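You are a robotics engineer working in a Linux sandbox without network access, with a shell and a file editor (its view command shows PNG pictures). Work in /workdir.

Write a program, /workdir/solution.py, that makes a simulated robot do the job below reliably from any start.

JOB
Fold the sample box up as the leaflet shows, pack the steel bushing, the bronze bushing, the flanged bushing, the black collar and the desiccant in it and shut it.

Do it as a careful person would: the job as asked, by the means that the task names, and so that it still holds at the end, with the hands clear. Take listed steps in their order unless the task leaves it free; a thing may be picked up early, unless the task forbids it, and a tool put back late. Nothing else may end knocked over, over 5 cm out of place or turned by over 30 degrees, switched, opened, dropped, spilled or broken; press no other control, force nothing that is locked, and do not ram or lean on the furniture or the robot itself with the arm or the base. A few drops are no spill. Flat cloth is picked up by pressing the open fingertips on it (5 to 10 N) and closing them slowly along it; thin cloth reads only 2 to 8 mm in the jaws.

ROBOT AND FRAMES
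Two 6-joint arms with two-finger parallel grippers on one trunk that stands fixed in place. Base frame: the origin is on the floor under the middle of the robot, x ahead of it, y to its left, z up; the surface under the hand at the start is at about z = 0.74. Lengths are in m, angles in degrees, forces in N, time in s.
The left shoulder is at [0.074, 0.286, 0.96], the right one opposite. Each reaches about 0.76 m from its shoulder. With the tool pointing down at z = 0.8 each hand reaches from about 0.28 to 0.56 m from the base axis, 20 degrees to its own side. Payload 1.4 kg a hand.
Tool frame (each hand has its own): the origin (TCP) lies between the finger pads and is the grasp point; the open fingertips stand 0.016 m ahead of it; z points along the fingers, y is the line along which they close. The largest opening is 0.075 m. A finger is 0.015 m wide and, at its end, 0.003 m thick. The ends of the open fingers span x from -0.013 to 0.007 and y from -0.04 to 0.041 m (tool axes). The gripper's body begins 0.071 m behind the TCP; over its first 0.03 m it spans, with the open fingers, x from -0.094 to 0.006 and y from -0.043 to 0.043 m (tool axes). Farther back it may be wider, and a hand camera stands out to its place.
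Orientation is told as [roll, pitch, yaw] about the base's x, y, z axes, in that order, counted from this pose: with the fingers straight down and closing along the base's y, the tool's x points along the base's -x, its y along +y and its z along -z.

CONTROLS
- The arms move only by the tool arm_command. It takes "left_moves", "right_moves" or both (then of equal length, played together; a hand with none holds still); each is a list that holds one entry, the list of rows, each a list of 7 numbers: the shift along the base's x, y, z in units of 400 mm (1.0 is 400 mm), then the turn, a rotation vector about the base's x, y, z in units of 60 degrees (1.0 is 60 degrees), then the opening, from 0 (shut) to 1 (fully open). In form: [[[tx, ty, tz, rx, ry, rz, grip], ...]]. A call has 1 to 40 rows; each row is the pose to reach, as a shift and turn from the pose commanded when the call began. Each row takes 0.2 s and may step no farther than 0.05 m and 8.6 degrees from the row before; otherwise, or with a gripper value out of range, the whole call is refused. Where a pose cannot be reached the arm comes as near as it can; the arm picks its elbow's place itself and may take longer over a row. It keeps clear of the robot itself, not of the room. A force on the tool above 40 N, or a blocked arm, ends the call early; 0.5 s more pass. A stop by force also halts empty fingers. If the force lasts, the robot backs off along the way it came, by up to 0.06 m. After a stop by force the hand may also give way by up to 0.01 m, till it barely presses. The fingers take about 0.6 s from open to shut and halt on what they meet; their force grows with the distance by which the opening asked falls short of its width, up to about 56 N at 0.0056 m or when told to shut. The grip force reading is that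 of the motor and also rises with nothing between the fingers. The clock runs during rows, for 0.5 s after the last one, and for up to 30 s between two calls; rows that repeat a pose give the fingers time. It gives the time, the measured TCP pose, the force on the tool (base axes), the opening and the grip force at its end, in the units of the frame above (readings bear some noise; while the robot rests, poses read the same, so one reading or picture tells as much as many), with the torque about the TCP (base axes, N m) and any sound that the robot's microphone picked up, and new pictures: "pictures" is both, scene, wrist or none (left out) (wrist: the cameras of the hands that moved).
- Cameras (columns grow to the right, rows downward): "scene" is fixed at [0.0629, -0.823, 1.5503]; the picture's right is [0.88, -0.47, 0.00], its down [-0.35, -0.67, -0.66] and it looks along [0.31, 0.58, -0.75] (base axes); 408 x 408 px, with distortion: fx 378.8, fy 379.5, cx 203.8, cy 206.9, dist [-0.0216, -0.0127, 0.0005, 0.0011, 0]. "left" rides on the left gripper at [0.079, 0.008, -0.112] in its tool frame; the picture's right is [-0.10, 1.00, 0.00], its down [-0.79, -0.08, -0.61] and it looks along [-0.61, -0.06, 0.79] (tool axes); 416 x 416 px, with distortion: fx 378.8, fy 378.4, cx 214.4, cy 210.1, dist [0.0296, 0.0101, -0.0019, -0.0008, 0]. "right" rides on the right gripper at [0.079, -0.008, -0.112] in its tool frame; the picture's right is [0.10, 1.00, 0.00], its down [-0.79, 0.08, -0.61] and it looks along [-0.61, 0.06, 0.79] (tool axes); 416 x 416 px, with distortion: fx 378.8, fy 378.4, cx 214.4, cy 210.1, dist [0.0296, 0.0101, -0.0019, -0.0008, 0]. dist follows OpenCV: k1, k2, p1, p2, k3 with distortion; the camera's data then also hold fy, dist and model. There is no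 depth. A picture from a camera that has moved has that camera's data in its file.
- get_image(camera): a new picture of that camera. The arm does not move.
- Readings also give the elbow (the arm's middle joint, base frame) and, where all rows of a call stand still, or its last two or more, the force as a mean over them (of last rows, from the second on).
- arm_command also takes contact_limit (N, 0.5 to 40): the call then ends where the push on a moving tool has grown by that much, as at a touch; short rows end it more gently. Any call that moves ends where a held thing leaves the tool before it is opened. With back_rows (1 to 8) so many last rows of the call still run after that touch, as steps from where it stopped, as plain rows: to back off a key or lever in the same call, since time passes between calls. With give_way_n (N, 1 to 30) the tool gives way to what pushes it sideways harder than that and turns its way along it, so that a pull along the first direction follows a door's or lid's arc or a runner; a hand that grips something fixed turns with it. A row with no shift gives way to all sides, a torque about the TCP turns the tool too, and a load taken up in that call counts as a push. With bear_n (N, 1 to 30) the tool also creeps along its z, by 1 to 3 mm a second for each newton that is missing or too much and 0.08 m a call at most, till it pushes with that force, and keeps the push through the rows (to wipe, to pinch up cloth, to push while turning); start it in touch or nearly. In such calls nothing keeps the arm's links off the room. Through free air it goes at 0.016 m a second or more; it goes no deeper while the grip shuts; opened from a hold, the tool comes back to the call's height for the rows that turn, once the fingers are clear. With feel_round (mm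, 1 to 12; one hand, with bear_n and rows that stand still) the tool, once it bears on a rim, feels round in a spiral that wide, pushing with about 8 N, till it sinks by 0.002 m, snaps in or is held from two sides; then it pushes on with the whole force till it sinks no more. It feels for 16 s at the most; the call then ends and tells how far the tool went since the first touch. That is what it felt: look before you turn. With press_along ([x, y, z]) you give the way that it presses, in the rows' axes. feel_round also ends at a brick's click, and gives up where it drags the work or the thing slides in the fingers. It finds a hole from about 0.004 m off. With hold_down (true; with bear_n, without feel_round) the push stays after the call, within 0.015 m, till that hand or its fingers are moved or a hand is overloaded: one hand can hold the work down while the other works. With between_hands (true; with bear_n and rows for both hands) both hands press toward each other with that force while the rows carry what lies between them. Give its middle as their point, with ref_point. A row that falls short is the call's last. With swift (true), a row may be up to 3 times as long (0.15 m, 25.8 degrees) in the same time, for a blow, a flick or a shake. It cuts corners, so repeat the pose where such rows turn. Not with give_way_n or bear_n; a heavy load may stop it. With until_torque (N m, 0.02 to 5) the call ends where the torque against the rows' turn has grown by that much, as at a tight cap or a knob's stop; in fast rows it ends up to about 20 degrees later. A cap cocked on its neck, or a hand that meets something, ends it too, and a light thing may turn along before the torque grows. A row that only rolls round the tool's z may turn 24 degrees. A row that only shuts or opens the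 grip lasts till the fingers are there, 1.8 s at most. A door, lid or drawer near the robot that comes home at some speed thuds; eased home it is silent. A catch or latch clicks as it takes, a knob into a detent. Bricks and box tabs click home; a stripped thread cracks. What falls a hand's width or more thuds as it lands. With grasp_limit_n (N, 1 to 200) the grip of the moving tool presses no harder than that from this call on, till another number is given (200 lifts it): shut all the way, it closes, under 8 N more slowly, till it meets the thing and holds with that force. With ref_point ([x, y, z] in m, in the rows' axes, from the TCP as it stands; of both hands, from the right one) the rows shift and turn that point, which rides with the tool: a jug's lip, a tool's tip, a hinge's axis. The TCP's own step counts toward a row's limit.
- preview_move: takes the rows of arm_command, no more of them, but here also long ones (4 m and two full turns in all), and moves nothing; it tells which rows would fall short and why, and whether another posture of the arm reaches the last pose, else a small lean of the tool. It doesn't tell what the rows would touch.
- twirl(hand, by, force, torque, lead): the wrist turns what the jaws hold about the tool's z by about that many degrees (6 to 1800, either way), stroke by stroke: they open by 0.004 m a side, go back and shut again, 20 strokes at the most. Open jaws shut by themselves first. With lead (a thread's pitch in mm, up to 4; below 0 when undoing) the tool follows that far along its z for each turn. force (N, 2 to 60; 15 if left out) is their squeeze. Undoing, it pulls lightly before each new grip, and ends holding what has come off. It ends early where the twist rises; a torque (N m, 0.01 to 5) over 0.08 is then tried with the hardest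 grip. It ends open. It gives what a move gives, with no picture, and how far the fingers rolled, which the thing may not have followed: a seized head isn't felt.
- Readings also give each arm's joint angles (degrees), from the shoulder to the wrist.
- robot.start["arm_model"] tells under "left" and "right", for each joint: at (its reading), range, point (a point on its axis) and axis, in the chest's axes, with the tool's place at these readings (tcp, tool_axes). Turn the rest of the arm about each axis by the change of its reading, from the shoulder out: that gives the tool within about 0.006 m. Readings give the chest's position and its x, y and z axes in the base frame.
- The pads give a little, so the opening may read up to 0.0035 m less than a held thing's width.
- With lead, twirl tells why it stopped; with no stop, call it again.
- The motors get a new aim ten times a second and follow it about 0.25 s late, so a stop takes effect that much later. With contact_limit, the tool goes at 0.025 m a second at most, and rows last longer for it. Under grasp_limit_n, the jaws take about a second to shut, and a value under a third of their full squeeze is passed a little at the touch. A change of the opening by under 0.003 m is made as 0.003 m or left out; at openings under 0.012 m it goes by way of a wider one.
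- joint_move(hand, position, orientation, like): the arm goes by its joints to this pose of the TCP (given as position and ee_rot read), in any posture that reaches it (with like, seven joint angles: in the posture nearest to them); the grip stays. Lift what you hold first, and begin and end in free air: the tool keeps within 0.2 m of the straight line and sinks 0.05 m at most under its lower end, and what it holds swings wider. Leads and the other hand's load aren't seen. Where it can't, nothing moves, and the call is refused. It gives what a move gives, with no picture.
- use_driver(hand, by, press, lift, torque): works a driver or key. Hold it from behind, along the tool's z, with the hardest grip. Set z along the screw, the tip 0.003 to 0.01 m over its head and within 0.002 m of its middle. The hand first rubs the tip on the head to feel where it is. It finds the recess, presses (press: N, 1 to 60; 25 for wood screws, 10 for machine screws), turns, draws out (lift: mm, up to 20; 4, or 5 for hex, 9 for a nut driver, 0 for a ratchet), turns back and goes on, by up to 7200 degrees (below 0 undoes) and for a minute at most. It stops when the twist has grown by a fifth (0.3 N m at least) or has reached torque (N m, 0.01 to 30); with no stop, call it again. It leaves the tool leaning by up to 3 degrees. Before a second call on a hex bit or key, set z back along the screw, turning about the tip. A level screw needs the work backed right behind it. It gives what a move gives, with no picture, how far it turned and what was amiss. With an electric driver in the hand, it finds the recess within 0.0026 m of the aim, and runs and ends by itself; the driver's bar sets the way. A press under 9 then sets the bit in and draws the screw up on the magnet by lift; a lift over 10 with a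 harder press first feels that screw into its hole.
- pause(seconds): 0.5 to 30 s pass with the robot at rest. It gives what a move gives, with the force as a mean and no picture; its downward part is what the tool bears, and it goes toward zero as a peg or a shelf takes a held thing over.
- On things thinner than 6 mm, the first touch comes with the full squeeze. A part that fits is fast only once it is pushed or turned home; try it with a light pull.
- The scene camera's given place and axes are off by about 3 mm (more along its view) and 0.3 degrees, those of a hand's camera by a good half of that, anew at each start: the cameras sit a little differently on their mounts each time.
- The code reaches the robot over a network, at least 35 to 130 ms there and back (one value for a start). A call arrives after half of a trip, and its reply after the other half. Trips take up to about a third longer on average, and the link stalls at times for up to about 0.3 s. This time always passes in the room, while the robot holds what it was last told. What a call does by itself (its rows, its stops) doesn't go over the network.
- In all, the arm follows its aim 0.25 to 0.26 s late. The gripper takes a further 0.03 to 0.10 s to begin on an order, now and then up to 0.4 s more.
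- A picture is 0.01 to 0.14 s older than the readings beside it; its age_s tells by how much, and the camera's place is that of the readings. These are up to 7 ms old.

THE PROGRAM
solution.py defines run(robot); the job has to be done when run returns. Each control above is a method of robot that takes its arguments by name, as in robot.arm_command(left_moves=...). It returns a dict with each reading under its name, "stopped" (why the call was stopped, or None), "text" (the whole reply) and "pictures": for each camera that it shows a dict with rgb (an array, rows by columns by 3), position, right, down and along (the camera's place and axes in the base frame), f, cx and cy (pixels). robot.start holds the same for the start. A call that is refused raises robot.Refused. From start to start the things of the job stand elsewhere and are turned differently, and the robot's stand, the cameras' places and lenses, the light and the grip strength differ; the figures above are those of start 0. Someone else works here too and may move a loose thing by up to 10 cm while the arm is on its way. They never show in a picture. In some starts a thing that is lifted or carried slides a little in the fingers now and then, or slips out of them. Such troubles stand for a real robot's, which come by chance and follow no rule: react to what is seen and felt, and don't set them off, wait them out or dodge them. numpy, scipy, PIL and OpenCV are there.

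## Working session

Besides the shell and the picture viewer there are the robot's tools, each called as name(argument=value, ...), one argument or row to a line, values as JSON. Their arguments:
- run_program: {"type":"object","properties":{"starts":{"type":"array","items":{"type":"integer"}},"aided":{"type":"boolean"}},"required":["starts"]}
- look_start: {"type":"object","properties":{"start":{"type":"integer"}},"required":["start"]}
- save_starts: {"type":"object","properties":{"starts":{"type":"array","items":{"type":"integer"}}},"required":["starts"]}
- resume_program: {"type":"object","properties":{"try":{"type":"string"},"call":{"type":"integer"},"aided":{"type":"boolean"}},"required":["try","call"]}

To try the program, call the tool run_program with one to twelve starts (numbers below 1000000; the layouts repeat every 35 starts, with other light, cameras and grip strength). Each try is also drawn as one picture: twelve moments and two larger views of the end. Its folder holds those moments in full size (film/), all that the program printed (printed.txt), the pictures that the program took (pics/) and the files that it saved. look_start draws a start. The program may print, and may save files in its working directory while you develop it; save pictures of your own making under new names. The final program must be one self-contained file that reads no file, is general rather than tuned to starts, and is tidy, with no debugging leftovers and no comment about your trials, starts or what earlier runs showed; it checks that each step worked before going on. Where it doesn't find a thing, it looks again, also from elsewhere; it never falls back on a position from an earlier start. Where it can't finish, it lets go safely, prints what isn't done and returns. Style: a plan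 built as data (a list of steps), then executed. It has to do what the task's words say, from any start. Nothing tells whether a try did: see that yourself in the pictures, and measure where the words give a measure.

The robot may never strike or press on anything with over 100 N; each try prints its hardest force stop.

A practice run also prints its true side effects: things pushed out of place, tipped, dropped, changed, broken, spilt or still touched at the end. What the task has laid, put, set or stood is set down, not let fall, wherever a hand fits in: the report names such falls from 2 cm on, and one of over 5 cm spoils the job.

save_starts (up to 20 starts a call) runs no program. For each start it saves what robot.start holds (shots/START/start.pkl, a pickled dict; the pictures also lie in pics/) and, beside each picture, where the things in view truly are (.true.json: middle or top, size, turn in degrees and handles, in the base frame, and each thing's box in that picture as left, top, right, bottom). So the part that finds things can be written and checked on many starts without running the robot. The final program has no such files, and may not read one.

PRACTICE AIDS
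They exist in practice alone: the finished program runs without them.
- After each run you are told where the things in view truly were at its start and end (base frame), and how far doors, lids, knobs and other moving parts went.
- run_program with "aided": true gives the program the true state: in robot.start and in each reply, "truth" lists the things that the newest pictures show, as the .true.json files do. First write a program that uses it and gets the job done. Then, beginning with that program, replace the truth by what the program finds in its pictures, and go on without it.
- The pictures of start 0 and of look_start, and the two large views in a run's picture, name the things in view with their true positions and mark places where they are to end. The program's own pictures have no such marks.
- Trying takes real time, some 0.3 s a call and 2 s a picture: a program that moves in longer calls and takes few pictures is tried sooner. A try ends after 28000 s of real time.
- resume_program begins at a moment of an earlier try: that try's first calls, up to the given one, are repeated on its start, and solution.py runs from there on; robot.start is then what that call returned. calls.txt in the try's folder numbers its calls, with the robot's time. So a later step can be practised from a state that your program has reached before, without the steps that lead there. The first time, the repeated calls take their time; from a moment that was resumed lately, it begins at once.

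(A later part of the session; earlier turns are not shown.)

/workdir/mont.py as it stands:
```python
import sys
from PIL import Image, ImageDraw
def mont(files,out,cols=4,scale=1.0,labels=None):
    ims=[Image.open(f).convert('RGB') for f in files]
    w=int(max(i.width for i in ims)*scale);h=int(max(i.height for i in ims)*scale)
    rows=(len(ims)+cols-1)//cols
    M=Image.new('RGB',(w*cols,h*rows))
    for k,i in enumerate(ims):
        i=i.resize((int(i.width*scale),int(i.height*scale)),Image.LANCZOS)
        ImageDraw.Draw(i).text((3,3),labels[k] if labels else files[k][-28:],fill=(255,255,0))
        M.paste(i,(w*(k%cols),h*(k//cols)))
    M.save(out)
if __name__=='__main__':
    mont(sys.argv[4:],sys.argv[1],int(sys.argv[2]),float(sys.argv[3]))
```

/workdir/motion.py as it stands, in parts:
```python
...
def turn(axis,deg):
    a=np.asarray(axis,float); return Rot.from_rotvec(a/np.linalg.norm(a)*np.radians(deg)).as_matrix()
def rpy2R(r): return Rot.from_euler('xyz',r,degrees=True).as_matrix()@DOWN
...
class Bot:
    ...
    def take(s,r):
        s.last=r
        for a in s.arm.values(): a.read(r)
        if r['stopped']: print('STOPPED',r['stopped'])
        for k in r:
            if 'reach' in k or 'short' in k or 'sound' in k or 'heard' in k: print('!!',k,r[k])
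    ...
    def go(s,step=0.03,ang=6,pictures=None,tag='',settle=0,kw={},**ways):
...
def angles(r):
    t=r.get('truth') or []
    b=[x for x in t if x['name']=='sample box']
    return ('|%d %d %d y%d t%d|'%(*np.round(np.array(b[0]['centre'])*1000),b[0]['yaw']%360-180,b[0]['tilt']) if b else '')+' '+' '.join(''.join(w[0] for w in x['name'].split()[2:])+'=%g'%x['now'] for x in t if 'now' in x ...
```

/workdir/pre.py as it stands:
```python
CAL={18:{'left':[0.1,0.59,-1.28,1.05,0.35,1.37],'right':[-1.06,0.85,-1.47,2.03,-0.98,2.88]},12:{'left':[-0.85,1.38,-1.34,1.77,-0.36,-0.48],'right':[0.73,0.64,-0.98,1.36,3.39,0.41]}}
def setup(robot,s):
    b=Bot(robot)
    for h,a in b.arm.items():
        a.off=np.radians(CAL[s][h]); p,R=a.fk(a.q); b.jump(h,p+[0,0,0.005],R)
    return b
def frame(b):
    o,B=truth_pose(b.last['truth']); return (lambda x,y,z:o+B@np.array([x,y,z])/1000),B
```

```bash
cd /workdir/runs/010_start18/pics; python3 /workdir/mont.py /workdir/v/a.png 3 1.3 $(ls *_right.png | sed -n '2,7p')
```

```text
(no output)
```

View /workdir/v/a.png

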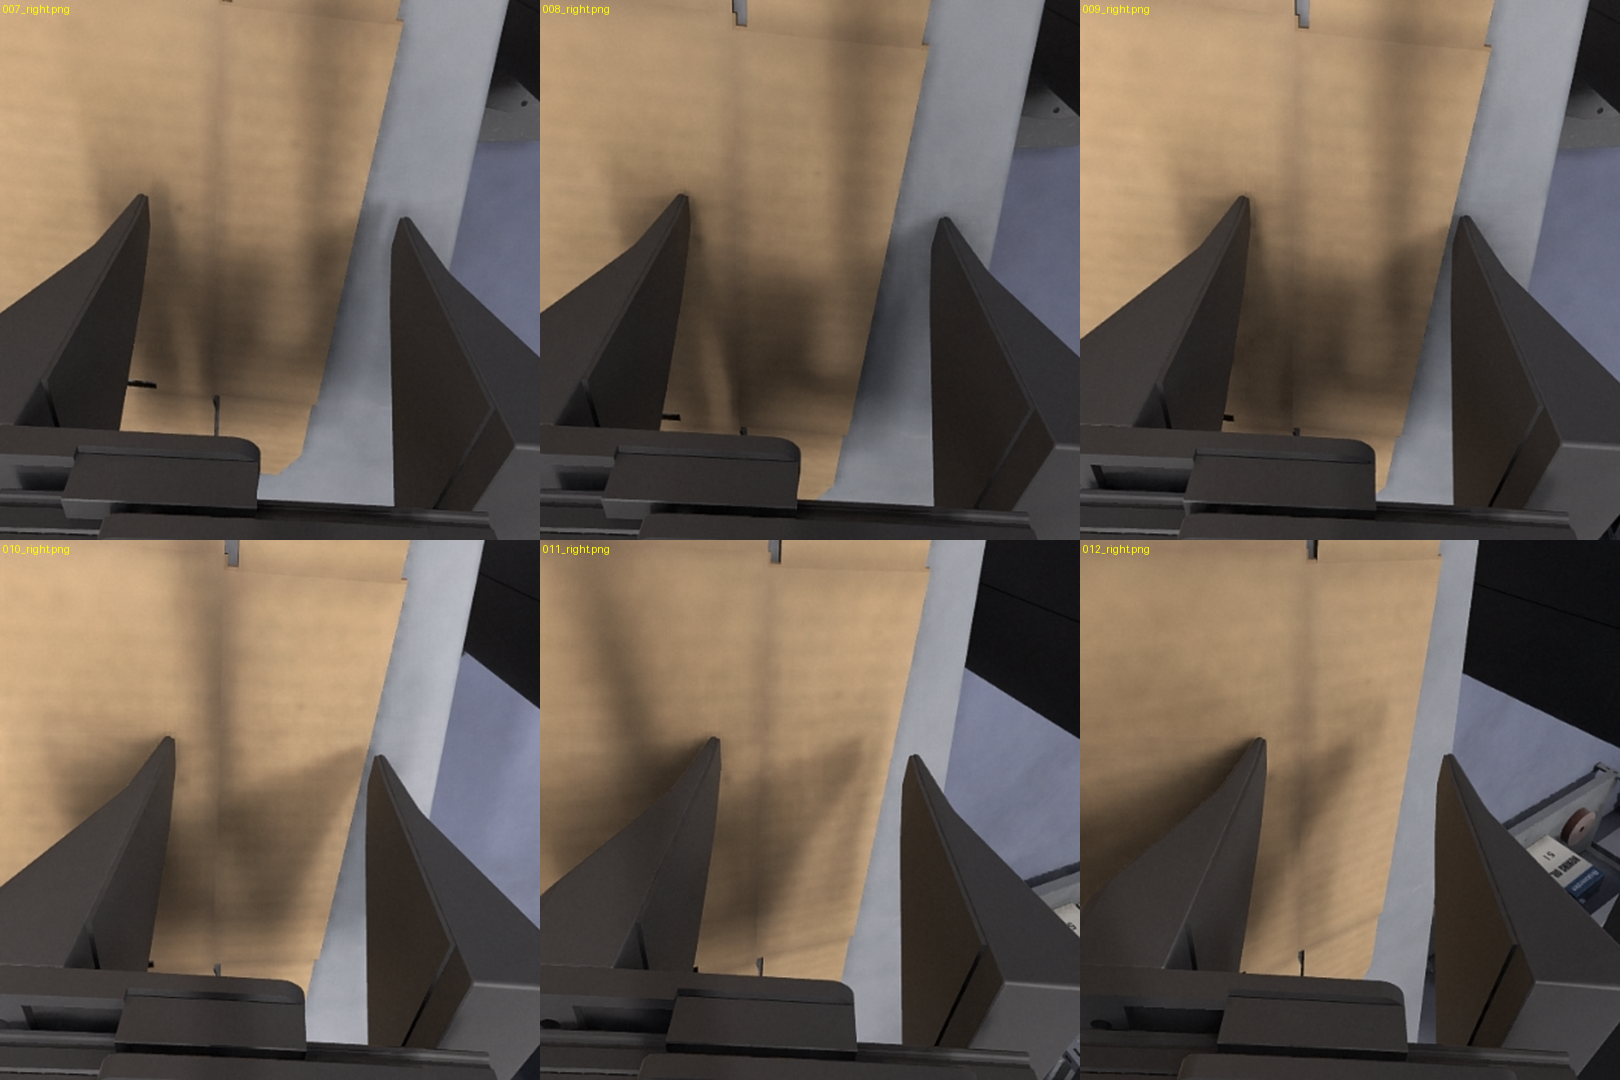

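```bash
cd /workdir; cat > exp1.py <<'E'
def run(robot):
    b=setup(robot,18); W,B=frame(b); a=b.arm['right']
    b.go(left=[dict(p=[0.3,0.35,0.92])])
    R0=B@rpy2R([0,0,90]); y=-20; L=47.3
    def pose(d,th,w=None,N=8):
        a=np.radians(th); f1=np.array([-96.5+d,y,3]); f2=np.array([-96.5-L*np.cos(a),y,L*np.sin(a)])
        v=f1-f2; D=np.linalg.norm(v); w=D if w is None else w
        return dict(p=W(*(f1-v/D*w/2)),R=B@turn(Y,np.degrees(np.arctan2(-v[2],v[0])))@rpy2R([0,0,90]),F=[0,0,-N])
    w0=pose(18,0,74,0)
    b.go(right=[dict(w0,p=w0['p']+0.1*Z),dict(w0,p=w0['p']+0.015*Z)],settle=2)
    b.go(right=[dict(w0,n=3),dict(F=[0,0,-8],n=3)],tag='down')
    b.go(right=[dict(g=0,n=6)],tag='close',pictures='wrist',kw=dict(grasp_limit_n=8)); W,B=frame(b); d=a.w*1000-L; print(d,b.last['right_grasp_force'])
    for a0,a1 in((0,8),(8,15),(15,30),(30,45)):
        b.go(right=[pose(d,t) for t in np.linspace(a0,a1,6)[1:]],pictures='both',tag=a1); print(b.last['right_grasp_force'])
    b.go(right=[dict(g=1,n=3)],pictures='both',tag='open')
    b.go(right=[dict(p=W(-130,y,80),R=R0,F=[0,0,0])],pictures='both',tag='up')
    r=robot.pause(seconds=20);print(angles(r))
E
cat motion.py pre.py exp1.py > solution.py
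```

```text
(no output)
```

run_program(
  starts=[18],
  aided=true,
)

```text
start 18: the program ran to its end; ended at 49 s after 15 calls; force stops 0; side effects: none; picture: runs/011_start18/film.png
truly, at the start (base frame, m): sample box middle [0.44, -0.05, 0.741], turned 172.0 degrees; steel bushing middle [0.452, 0.182, 0.75], turned -140.0 degrees; sample box inside top [0.439, -0.052, 0.743], turned 172.0 degrees; bronze bushing middle [0.378, 0.263, 0.75], turned -98.0 degrees; flanged bushing middle [0.555, 0.176, 0.75], turned 108.0 degrees; black collar middle [0.534, 0.37, 0.748], turned 83.0 degrees; desiccant middle [0.618, 0.286, 0.75], turned -32.0 degrees; sample box right side middle [0.321, -0.034, 0.741], turned to 0.0 degrees (shut 90.0, open 0.0); sample box right front ear middle [0.336, 0.073, 0.741], turned to -0.0 degrees (shut 90.0, open 0.0); sample box right back ear middle [0.306, -0.137, 0.741], turned to 0.0 degrees (shut 90.0, open 0.0); sample box inner wall middle [0.461, 0.107, 0.741], turned to 0.0 degrees (shut 90.0, open 0.0); sample box front wall middle [0.454, 0.054, 0.741], turned to -0.0 degrees (shut 90.0, open 0.0); sample box wall top middle [0.458, 0.081, 0.741], turned to -0.0 degrees (shut 90.0, open 0.0); sample box back wall middle [0.425, -0.154, 0.741], turned to -0.0 degrees (shut 90.0, open 0.0); sample box right lid wing middle [0.302, -0.241, 0.741], turned to 0.0 degrees (shut 90.0, open 0.0); sample box lid middle [0.411, -0.253, 0.741], turned to 0.0 degrees (shut 90.0, open 0.0)
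truly, at the end (base frame, m): sample box middle [0.431, -0.048, 0.741], turned 173.0 degrees; steel bushing middle [0.452, 0.182, 0.75], turned -140.0 degrees; sample box inside top [0.431, -0.05, 0.743], turned 173.0 degrees; bronze bushing middle [0.378, 0.263, 0.75], turned -98.0 degrees; flanged bushing middle [0.555, 0.176, 0.75], turned 108.0 degrees; black collar middle [0.534, 0.37, 0.748], turned 83.0 degrees; desiccant middle [0.618, 0.286, 0.75], turned -32.0 degrees; sample box right side middle [0.312, -0.033, 0.742], turned to 0.1 degrees (shut 90.0, open 0.0); sample box right back ear middle [0.298, -0.136, 0.742], turned to 0.1 degrees (shut 90.0, open 0.0); sample box right front ear middle [0.326, 0.074, 0.742], turned to 0.0 degrees (shut 90.0, open 0.0); sample box back wall middle [0.417, -0.152, 0.742], turned to 0.0 degrees (shut 90.0, open 0.0); sample box right lid wing middle [0.295, -0.24, 0.742], turned to 0.0 degrees (shut 90.0, open 0.0); sample box front wall middle [0.444, 0.056, 0.742], turned to 0.1 degrees (shut 90.0, open 0.0); sample box wall top middle [0.448, 0.083, 0.742], turned to -0.0 degrees (shut 90.0, open 0.0); sample box lid middle [0.404, -0.252, 0.742], turned to -0.0 degrees (shut 90.0, open 0.0); sample box inner wall middle [0.451, 0.109, 0.742], turned to -0.0 degrees (shut 90.0, open 0.0)
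truly, parts that move: sample box right side turns from 90 (shut) to 0 (open) degrees: 0 at the start, 0 to 12.6 on the way, 0.1 at the end; sample box right front ear turns from 90 (shut) to 0 (open) degrees: -0 at the start, -0 to -0 on the way, 0 at the end; sample box right back ear turns from 90 (shut) to 0 (open) degrees: 0 at the start, 0 to 0.1 on the way, 0.1 at the end; sample box inner wall turns from 90 (shut) to 0 (open) degrees: 0 at the start, 0 to 0 on the way, -0 at the end; sample box front wall turns from 90 (shut) to 0 (open) degrees: -0 at the start, -0 to 0.1 on the way, 0.1 at the end; sample box wall top turns from 90 (shut) to 0 (open) degrees: -0 at the start, -0 to -0 on the way, -0 at the end; sample box back wall turns from 90 (shut) to 0 (open) degrees: -0 at the start, -0 to 0.1 on the way, 0 at the end; sample box right lid wing turns from 90 (shut) to 0 (open) degrees: 0 at the start, 0 to 0 on the way, 0 at the end
 l t3 err [-1.6 -0.9  1.4] r [0.1 0.2 1. ] F [2.5 0.2 0.9] w74.9 |440 -50 741 y-8 t0| 
 r t9 err [ 1.9  2.3 -0. ] r [ 0.6 -0.3 -0.4] F [-1.6 -1.5 -0.4] w74.9 |440 -50 741 y-8 t0| 
down r t11 err [-4.4 -0.8  0.2] r [-0.3  0.8 -0.3] F [ 3.1  1.4 14. ] w74.9 |440 -50 741 y-8 t0| 
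close r t17 err [-4.6 -0.6  0. ] r [-0.3  0.6 -0.4] F [-0.6  0.1 13.7] w59.7 |434 -49 741 y-8 t0| 
12.400000000000006 8.2
8 r t19 err [-0.9  1.4 -0.3] r [-0.4 -0.1 -0.5] F [-4.1 -2.5  8.8] w56.2 |435 -49 741 y-8 t0| rs=6.5
5.4
15 r t21 err [-0.5  0.9 -0.6] r [-0.6 -0.3 -0.2] F [-5.1 -2.9  9.7] w55.8 |435 -49 741 y-8 t0| rs=12.6
5.2
30 r t22 err [ 6.2  0.  -4.8] r [-0.3 -1.6  0.5] F [-4.  -2.5  7.8] w32.4 |432 -48 741 y-8 t0| 
0.0
45 r t24 err [  9.4  -0.2 -15.1] r [ 0.5 -2.4  1.3] F [-4.9 -2.5  4.8] w0.0 |428 -46 741 y-7 t0| 
32.9
open r t26 err [-14.2   2.2   5.9] r [ 0.9  4.6 -0.9] F [ 0.   2.7 10.4] w74.1 |429 -47 741 y-8 t0| 
up r t28 err [-3.6 -0.3  0.6] r [0.4 1.  0.5] F [ 1.5  3.  -0.4] w74.9 |431 -48 741 y-7 t0| 
|431 -48 741 y-7 t0|
```

```bash
cd /workdir
cat > exp1.py <<'E'
def run(robot):
    b=setup(robot,18); W,B=frame(b); a=b.arm['right']; b.verbose=False
    b.go(left=[dict(p=[0.3,0.35,0.92])])
    y=-20; L=47.3
    def pose(d,th,w=None,N=8):
        a=np.radians(th); f1=np.array([-96.5+d,y,3]); f2=np.array([-96.5-L*np.cos(a),y,L*np.sin(a)])
        v=f1-f2; D=np.linalg.norm(v); w=D if w is None else w
        return dict(p=W(*(f1-v/D*w/2)),R=B@turn(Y,np.degrees(np.arctan2(-v[2],v[0])))@rpy2R([0,0,90]),F=[0,0,-N])
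    def show(t): print(t,'w%.1f'%(a.w*1000),b.last['right_grasp_force'],a.F,angles(b.last).split('|')[-1])
    for G,N,top,n in((8,10,10,3),(12,15,10,3),(12,15,20,4),(12,15,30,6),(12,15,45,8),(12,15,60,10)):
        W,B=frame(b); w0=pose(21,0,75,0); print('--',G,N,top)
        b.go(right=[dict(w0,p=w0['p']+0.06*Z),dict(w0,p=w0['p']+0.015*Z)],settle=2)
        b.go(right=[dict(w0,n=3),dict(F=[0,0,-N],n=3)])
        b.go(right=[dict(g=0,n=2)],kw=dict(grasp_limit_n=G)); W,B=frame(b); d=a.w*1000-L; show('shut')
        b.go(right=[pose(d,t,N=N) for t in np.linspace(0,top,n+1)[1:]]); show('lift')
        for k in range(2): b.take(robot.pause(seconds=1.5)); show('wait')
        b.go(right=[dict(g=1,n=1)],pictures='wrist'); show('open')
        b.go(right=[dict(p=W(-130,y,80),F=[0,0,0])]); show('up')
        W,B=frame(b); b.go(right=[dict(p=W(-120,y,60),R=w0['R'])])
E
cat motion.py pre.py exp1.py > solution.py
```

```text
(no output)
```

run_program(
  starts=[18],
  aided=true,
)

```text
start 18: the program ran to its end; ended at 100 s after 69 calls; force stops 0; side effects: none; picture: runs/012_start18/film.png
truly, at the start (base frame, m): sample box middle [0.44, -0.05, 0.741], turned 172.0 degrees; steel bushing middle [0.452, 0.182, 0.75], turned -140.0 degrees; sample box inside top [0.439, -0.052, 0.743], turned 172.0 degrees; bronze bushing middle [0.378, 0.263, 0.75], turned -98.0 degrees; flanged bushing middle [0.555, 0.176, 0.75], turned 108.0 degrees; black collar middle [0.534, 0.37, 0.748], turned 83.0 degrees; desiccant middle [0.618, 0.286, 0.75], turned -32.0 degrees; sample box right side middle [0.321, -0.034, 0.741], turned to 0.0 degrees (shut 90.0, open 0.0); sample box right front ear middle [0.336, 0.073, 0.741], turned to -0.0 degrees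 (shut 90.0, open 0.0); sample box right back ear middle [0.306, -0.137, 0.741], turned to 0.0 degrees (shut 90.0, open 0.0); sample box inner wall middle [0.461, 0.107, 0.741], turned to 0.0 degrees (shut 90.0, open 0.0); sample box front wall middle [0.454, 0.054, 0.741], turned to -0.0 degrees (shut 90.0, open 0.0); sample box wall top middle [0.458, 0.081, 0.741], turned to -0.0 degrees (shut 90.0, open 0.0); sample box back wall middle [0.425, -0.154, 0.741], turned to -0.0 degrees (shut 90.0, open 0.0); sample box right lid wing middle [0.302, -0.241, 0.741], turned to 0.0 degrees (shut 90.0, open 0.0); sample box lid middle [0.411, -0.253, 0.741], turned to 0.0 degrees (shut 90.0, open 0.0)
truly, at the end (base frame, m): sample box middle [0.455, -0.04, 0.742], turned 169.0 degrees; steel bushing middle [0.452, 0.182, 0.75], turned -140.0 degrees; sample box inside top [0.455, -0.042, 0.743], turned 169.0 degrees; bronze bushing middle [0.378, 0.263, 0.75], turned -98.0 degrees; flanged bushing middle [0.555, 0.176, 0.75], turned 108.0 degrees; black collar middle [0.534, 0.37, 0.748], turned 83.0 degrees; desiccant middle [0.618, 0.286, 0.75], turned -32.0 degrees; sample box right side middle [0.341, -0.019, 0.756], turned to 37.1 degrees (shut 90.0, open 0.0); sample box right back ear middle [0.323, -0.122, 0.756], turned to 0.1 degrees (shut 90.0, open 0.0); sample box right front ear middle [0.361, 0.086, 0.756], turned to -0.0 degrees (shut 90.0, open 0.0); sample box back wall middle [0.436, -0.144, 0.742], turned to -0.0 degrees (shut 90.0, open 0.0); sample box right lid wing middle [0.309, -0.225, 0.742], turned to 0.1 degrees (shut 90.0, open 0.0); sample box front wall middle [0.474, 0.063, 0.742], turned to 0.6 degrees (shut 90.0, open 0.0); sample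 box wall top middle [0.479, 0.09, 0.742], turned to -0.0 degrees (shut 90.0, open 0.0); sample box lid middle [0.417, -0.242, 0.742], turned to 0.0 degrees (shut 90.0, open 0.0); sample box inner wall middle [0.484, 0.115, 0.742], turned to -0.0 degrees (shut 90.0, open 0.0)
truly, parts that move: sample box right side turns from 90 (shut) to 0 (open) degrees: 0 at the start, 0 to 71.4 on the way, 37.1 at the end; sample box right front ear turns from 90 (shut) to 0 (open) degrees: -0 at the start, -0 to -0 on the way, -0 at the end; sample box right back ear turns from 90 (shut) to 0 (open) degrees: 0 at the start, 0 to 0.2 on the way, 0.1 at the end; sample box inner wall turns from 90 (shut) to 0 (open) degrees: 0 at the start, 0 to 0 on the way, -0 at the end; sample box front wall turns from 90 (shut) to 0 (open) degrees: -0 at the start, -0 to 0.9 on the way, 0.6 at the end; sample box wall top turns from 90 (shut) to 0 (open) degrees: -0 at the start, -0 to -0 on the way, -0 at the end; sample box back wall turns from 90 (shut) to 0 (open) degrees: -0 at the start, -0 to 0.4 on the way, -0 at the end; sample box right lid wing turns from 90 (shut) to 0 (open) degrees: 0 at the start, 0 to 0.1 on the way, 0.1 at the end
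-- 8 10 10
shut w66.7 1.5 [-0.8 -0.5 11. ]  
lift w63.2 7.8 [-5.8 -1.8 11.8]  rs=8.3
wait w63.2 7.7 [-5.3 -2.5 12.2]  rs=8.4
wait w63.2 7.0 [-4.8 -1.7 10.8]  rs=8.5
open w74.5 0.0 [-2.9  0.7 13.4]  
up w74.9 0.1 [ 1.4 -0.1 -1.4]  
-- 12 15 10
shut w67.1 5.2 [-1.   0.  20.7]  
lift w64.4 11.1 [-5.6 -1.6 14.6]  rs=8.2
wait w64.4 10.6 [-4.9 -2.4 15.5]  rs=8.5
wait w64.4 10.5 [-5.  -1.8 17.2]  rs=8.6
open w74.5 0.1 [-4.5 -0.6 16.4]  
up w74.9 0.1 [ 0.4 -0.7 -0.6]  
-- 12 15 20
shut w67.1 5.9 [-1.1  0.9 21.1]  
lift w64.4 11.4 [-6.1 -2.1 15.4]  rs=18.9
wait w64.4 10.9 [-5.9 -2.7 15.7]  rs=18.9
wait w64.4 10.4 [-5.4 -1.3 16. ]  rs=19
open w74.5 0.1 [-4.1 -1.  16.7]  rs=5
up w74.9 0.0 [-0.2 -0.7 -2. ]  rs=5
-- 12 15 30
shut w67.1 5.8 [-1.7 -0.7 20.2]  rs=5
lift w60.1 7.8 [-5.6 -2.7 15.9]  rs=29.9
wait w60.1 7.8 [-5.6 -1.7 16.5]  rs=30
wait w60.1 7.6 [-5.7 -2.2 15.4]  rs=30
open w74.5 0.1 [-5.3 -1.  16.4]  rs=11.8
up w74.9 0.0 [ 1.1 -0.2 -0.4]  rs=11.8
-- 12 15 45
shut w65.1 5.5 [-2.6  0.8 19.6]  rs=11.8
lift w50.7 4.5 [-3.9 -1.1 14. ]  rs=51.5
wait w42.5 9.0 [-3.7 -0.9 15. ]  rs=42.8
wait w42.5 8.9 [-3.5 -0.8 14.4]  rs=42.8
open w73.7 0.1 [-1.8  0.7 17.8]  rs=24.1
up w74.9 0.1 [ 3.8  2.7 -0.1]  rs=24.1
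-- 12 15 60
shut w67.1 5.7 [-0.7  0.7 20.3]  rs=24.1
UNREACHABLE right [ 0.3 -0.1  0.8] 23.81501450271232
lift w37.4 11.7 [-13.9  -7.9  19.4]  rs=71.4 fw=0.5
wait w37.4 11.6 [-15.6  -9.   19.9]  rs=71.2 fw=0.5
wait w37.4 11.5 [-15.   -7.9  20.3]  rs=71.2 fw=0.5
UNREACHABLE right [ 0.3 -0.1  0.8] 23.815014502712476
open w72.9 0.1 [-11.   -4.6  23.4]  rs=37.4 fw=0.9
UNREACHABLE right [ 0.3 -0.1  0.8] 18.375125041393016
UNREACHABLE right [ 0.3 -0.1  0.8] 17.024002899342666
UNREACHABLE right [ 0.3 -0.1  0.8] 18.62588818875533
up w74.5 0.1 [ 5.3  2.9 -1.1]  rs=37.1 fw=0.6
```

```bash
cd /workdir && ls && cat motion.py pre.py exp1.py
```

```text
an1.py
an2.py
an3.py
an4.py
an5.py
camutil.py
exp1.py
kin.py
lib0.py
mont.py
motion.py
pics
pre.py
runs
shots
solution.py
start0
truthutil.py
v
vis0.py
import numpy as np, cv2, pickle, time
from scipy.spatial.transform import Rotation as Rot
np.set_printoptions(precision=1,suppress=True,linewidth=200)
DOWN=np.diag([-1.,1,-1]); TIP=np.array([0,0,0.016]); X,Y,Z=np.eye(3)
LAG=np.radians([0.3,1.4,0.9,1.0,0.9,0.85]); KP=np.array([80,80,80,10,10,10.]); PLAY=np.radians([0.27,0.06,0,0.2,0.15,0.3])
def turn(axis,deg):
    a=np.asarray(axis,float); return Rot.from_rotvec(a/np.linalg.norm(a)*np.radians(deg)).as_matrix()
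def rpy2R(r): return Rot.from_euler('xyz',r,degrees=True).as_matrix()@DOWN
def R2rpy(R): return Rot.from_matrix(R@DOWN).as_euler('xyz',degrees=True)
def _rot(a,t):
    K=np.array([[0,-a[2],a[1]],[a[2],0,-a[0]],[-a[1],a[0],0]]); return np.eye(3)+np.sin(t)*K+(1-np.cos(t))*K@K
class Arm:
    IDX=[0,1,3,4,5,6]
    def __init__(s,start,h):
        m=start['arm_model'][h]; c=np.array(start['chest position']); s.h=h
        s.at=np.radians(np.array(m['at'])[s.IDX]); s.rng=np.radians(np.array(m['range'])[s.IDX])
        s.pt=np.array(m['point'])[s.IDX]+c; s.ax=np.array(m['axis'])[s.IDX]; s.ax/=np.linalg.norm(s.ax,axis=1)[:,None]
        s.tcp=np.array(m['tcp'])+c; s.R=Rot.from_matrix(np.array(m['tool_axes']).T).as_matrix()
        s.q=s.at.copy(); s.side=np.zeros(6); s.off=np.zeros(6); s.read(start); s.aim=s.q.copy(); s.grip=s.w/0.075; s.goal=None; s.force=np.zeros(3)
    def fk(s,q,full=False):
        R=np.eye(3);t=np.zeros(3);P=[];A=[]
        for i in range(6):
            P.append(R@s.pt[i]+t);A.append(R@s.ax[i])
            Q=_rot(s.ax[i],q[i]-s.at[i]); t=t+R@(s.pt[i]-Q@s.pt[i]); R=R@Q
        p=R@s.tcp+t
        return (p,R@s.R,np.array(P),np.array(A)) if full else (p,R@s.R)
    def ik(s,p,R,q,it=40):
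        for _ in range(it):
            a,B,P,A=s.fk(q,True)
            e=np.r_[p-a,0.2*Rot.from_matrix(R@B.T).as_rotvec()]
            if np.linalg.norm(e)<1e-5:break
            J=np.vstack([np.cross(A,a-P).T,0.2*A.T])
            d=np.linalg.solve(J.T@J+1e-5*np.eye(6),J.T@e)
            q=np.clip(q+d*min(1,0.4/np.abs(d).max()),s.rng[:,0],s.rng[:,1])
        return q,np.linalg.norm(e)
    def read(s,r):
        q=s.ik(np.array(r[s.h+'_position']),rpy2R(r[s.h+'_ee_rot']),np.radians(np.array(r[s.h+'_joint angles'])[s.IDX]))[0]
        s.side=np.clip(s.side+(q-s.q)/np.radians(0.3),-1,1); s.q=q; s.w=r[s.h+'_grip_width']; s.F=np.array(r[s.h+'_contact_force'])
    def bias(s,q):
        p,R,P,A=s.fk(q,True); b=s.off.copy()
        b[3]+=np.radians(1.0)*A[3]@(np.cross(p+R@[-0.04,0,-0.10]-P[3],-6.9*Z)+np.cross(P[5]-P[3],-3.9*Z)+np.cross(P[4]-P[3],-2.2*Z))
        return b
    def pose(s):
        p,R=s.fk(s.q+s.bias(s.q)-PLAY*s.side); return p+R@TIP,R
    def plan(s,way,step,ang):
        p,R=s.goal if s.goal else s.pose(); g,F=s.grip,s.force; q=s.q+s.bias(s.q); q=s.ik(p-R@TIP,R,q)[0]; qr=q-s.bias(q); side=s.side.copy(); out=[]
        for w in way:
            p1=np.array(w.get('p',p),float);R1=w.get('R',R);g1=w.get('g',g);F1=np.array(w.get('F',F),float)
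            d=Rot.from_matrix(R1@R.T).as_rotvec()
            n=int(max(w.get('n',1),np.ceil(np.linalg.norm(p1-p)/w.get('step',step)),np.ceil(np.degrees(np.linalg.norm(d))/ang)))
            for k in range(1,n+1):
                Rk=Rot.from_rotvec(d*k/n).as_matrix()@R; pk=p+(p1-p)*k/n
                q,e=s.ik(pk-Rk@TIP,Rk,q)
                if e>2e-3: print('UNREACHABLE',s.h,pk,e*1000)
                qn=q-s.bias(q); side=np.clip(side+(qn-qr)/np.radians(0.1),-1,1); qr=qn
                _,_,P,A=s.fk(q,True); tau=np.cross(A,pk-P)@(F+(F1-F)*k/n)
                out.append((np.clip(qr+(LAG+PLAY)*side+tau/KP,s.rng[:,0]+.01,s.rng[:,1]-.01),g+(g1-g)*k/n if w.get('ramp') else g1))
            p,R,g,F=p1,R1,g1,F1
        s.goal=(p,R);s.force=F;s.want=qr
        return out
class Bot:
    def __init__(s,robot):
        s.r=robot; s.last=robot.start; s.arm={h:Arm(robot.start,h) for h in('left','right')}; s.verbose=True
    def take(s,r):
        s.last=r
        for a in s.arm.values(): a.read(r)
        if r['stopped']: print('STOPPED',r['stopped'])
        for k in r:
            if 'reach' in k or 'short' in k or 'sound' in k or 'heard' in k: print('!!',k,r[k])
    def jump(s,h,p,R):
        a=s.arm[h]; s.take(s.r.joint_move(hand=h,position=list(map(float,p)),orientation=list(map(float,R2rpy(R)))))
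        a.aim=a.ik(np.array(p),R,a.q)[0]; a.goal=None; a.force=np.zeros(3)
    def send(s,plans,pictures=None,**kw):
        for h,v in plans.items():
            a=s.arm[h];out=[];q0=a.aim
            for q,g in v:
                (p0,R0),(p1,R1)=a.fk(q0),a.fk(q); n=int(max(np.linalg.norm(p1-p0)/0.045,np.degrees(Rot.from_matrix(R1@R0.T).magnitude())/8))+1
                out+=[(q0+(q-q0)*k/n,g) for k in range(1,n+1)];q0=q
            plans[h]=out
        n=max(map(len,plans.values()))
        for i in range(0,n,40):
            args=dict(kw)
            for h,v in plans.items():
                a=s.arm[h];p0,R0=a.fk(a.aim);rows=[]
                for q,g in (v+[v[-1]]*n)[i:min(n,i+40)]:
                    p,R=a.fk(q);rows.append([*map(float,(p-p0)/0.4),*map(float,Rot.from_matrix(R@R0.T).as_rotvec(degrees=True)/60),float(np.clip(g,0,1))])
                a.aim,a.grip=q,g;args[h+'_moves']=[rows]
            if pictures and i+40>=n: args['pictures']=pictures
            s.take(s.r.arm_command(**args))
    def go(s,step=0.03,ang=6,pictures=None,tag='',settle=0,kw={},**ways):
        s.send({h:s.arm[h].plan(w,step,ang) for h,w in ways.items()},None if settle else pictures,**kw)
        for k in range(settle):
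            pl={}
            for h in ways:
                a=s.arm[h];e=a.want+PLAY*a.side-a.q;push=a.aim-a.q;move=np.abs(e)>np.radians(0.12)
                pl[h]=[(np.where(move,np.where(push*e>0,a.aim+e,a.q+e+LAG*np.sign(e)),a.q+0.5*push),a.grip)]
            s.send(pl,pictures if k==settle-1 else None)
        if s.verbose:
            for h in ways:
                a=s.arm[h];p,R=a.pose();print(tag,h[0],'t%.0f'%s.last['time_s'],'err',(p-a.goal[0])*1000,'r',Rot.from_matrix(R@a.goal[1].T).as_rotvec(degrees=True),'F',a.F,'w%.1f'%(a.w*1000),angles(s.last))
        return s.last
def truth_pose(things):
    d={x['name']:x for x in things}; c=np.array(d['sample box']['centre'])
    M={'back wall':[0,-.0816],'front wall':[0,.0816],'right side':[-.0965,0],'left side':[.0965,0]}
    A=[[0,0]];B=[c[:2]]
    for k,v in M.items():
        if 'sample box '+k in d: A.append(v);B.append(d['sample box '+k]['pivot'][:2])
    A=np.array(A)@[1,1j];B=np.array(B)@[1,1j]
    r=np.sum((B-B.mean())*np.conj(A-A.mean()));r/=abs(r)
    if len(A)<3: r=np.exp(1j*np.radians(d['sample box']['yaw']-180))
    t=B.mean()-r*A.mean()
    return np.array([t.real,t.imag,0.74]),turn(Z,np.degrees(np.angle(r)))
def angles(r):
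    t=r.get('truth') or []
    b=[x for x in t if x['name']=='sample box']
    return ('|%d %d %d y%d t%d|'%(*np.round(np.array(b[0]['centre'])*1000),b[0]['yaw']%360-180,b[0]['tilt']) if b else '')+' '+' '.join(''.join(w[0] for w in x['name'].split()[2:])+'=%g'%x['now'] for x in t if 'now' in x and abs(x['now'])>0.4)
CAL={18:{'left':[0.1,0.59,-1.28,1.05,0.35,1.37],'right':[-1.06,0.85,-1.47,2.03,-0.98,2.88]},12:{'left':[-0.85,1.38,-1.34,1.77,-0.36,-0.48],'right':[0.73,0.64,-0.98,1.36,3.39,0.41]}}
def setup(robot,s):
    b=Bot(robot)
    for h,a in b.arm.items():
        a.off=np.radians(CAL[s][h]); p,R=a.fk(a.q); b.jump(h,p+[0,0,0.005],R)
    return b
def frame(b):
    o,B=truth_pose(b.last['truth']); return (lambda x,y,z:o+B@np.array([x,y,z])/1000),B
def run(robot):
    b=setup(robot,18); W,B=frame(b); a=b.arm['right']; b.verbose=False
    b.go(left=[dict(p=[0.3,0.35,0.92])])
    y=-20; L=47.3
    def pose(d,th,w=None,N=8):
        a=np.radians(th); f1=np.array([-96.5+d,y,3]); f2=np.array([-96.5-L*np.cos(a),y,L*np.sin(a)])
        v=f1-f2; D=np.linalg.norm(v); w=D if w is None else w
        return dict(p=W(*(f1-v/D*w/2)),R=B@turn(Y,np.degrees(np.arctan2(-v[2],v[0])))@rpy2R([0,0,90]),F=[0,0,-N])
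    def show(t): print(t,'w%.1f'%(a.w*1000),b.last['right_grasp_force'],a.F,angles(b.last).split('|')[-1])
    for G,N,top,n in((8,10,10,3),(12,15,10,3),(12,15,20,4),(12,15,30,6),(12,15,45,8),(12,15,60,10)):
        W,B=frame(b); w0=pose(21,0,75,0); print('--',G,N,top)
        b.go(right=[dict(w0,p=w0['p']+0.06*Z),dict(w0,p=w0['p']+0.015*Z)],settle=2)
        b.go(right=[dict(w0,n=3),dict(F=[0,0,-N],n=3)])
        b.go(right=[dict(g=0,n=2)],kw=dict(grasp_limit_n=G)); W,B=frame(b); d=a.w*1000-L; show('shut')
        b.go(right=[pose(d,t,N=N) for t in np.linspace(0,top,n+1)[1:]]); show('lift')
        for k in range(2): b.take(robot.pause(seconds=1.5)); show('wait')
        b.go(right=[dict(g=1,n=1)],pictures='wrist'); show('open')
        b.go(right=[dict(p=W(-130,y,80),F=[0,0,0])]); show('up')
        W,B=frame(b); b.go(right=[dict(p=W(-120,y,60),R=w0['R'])])
```

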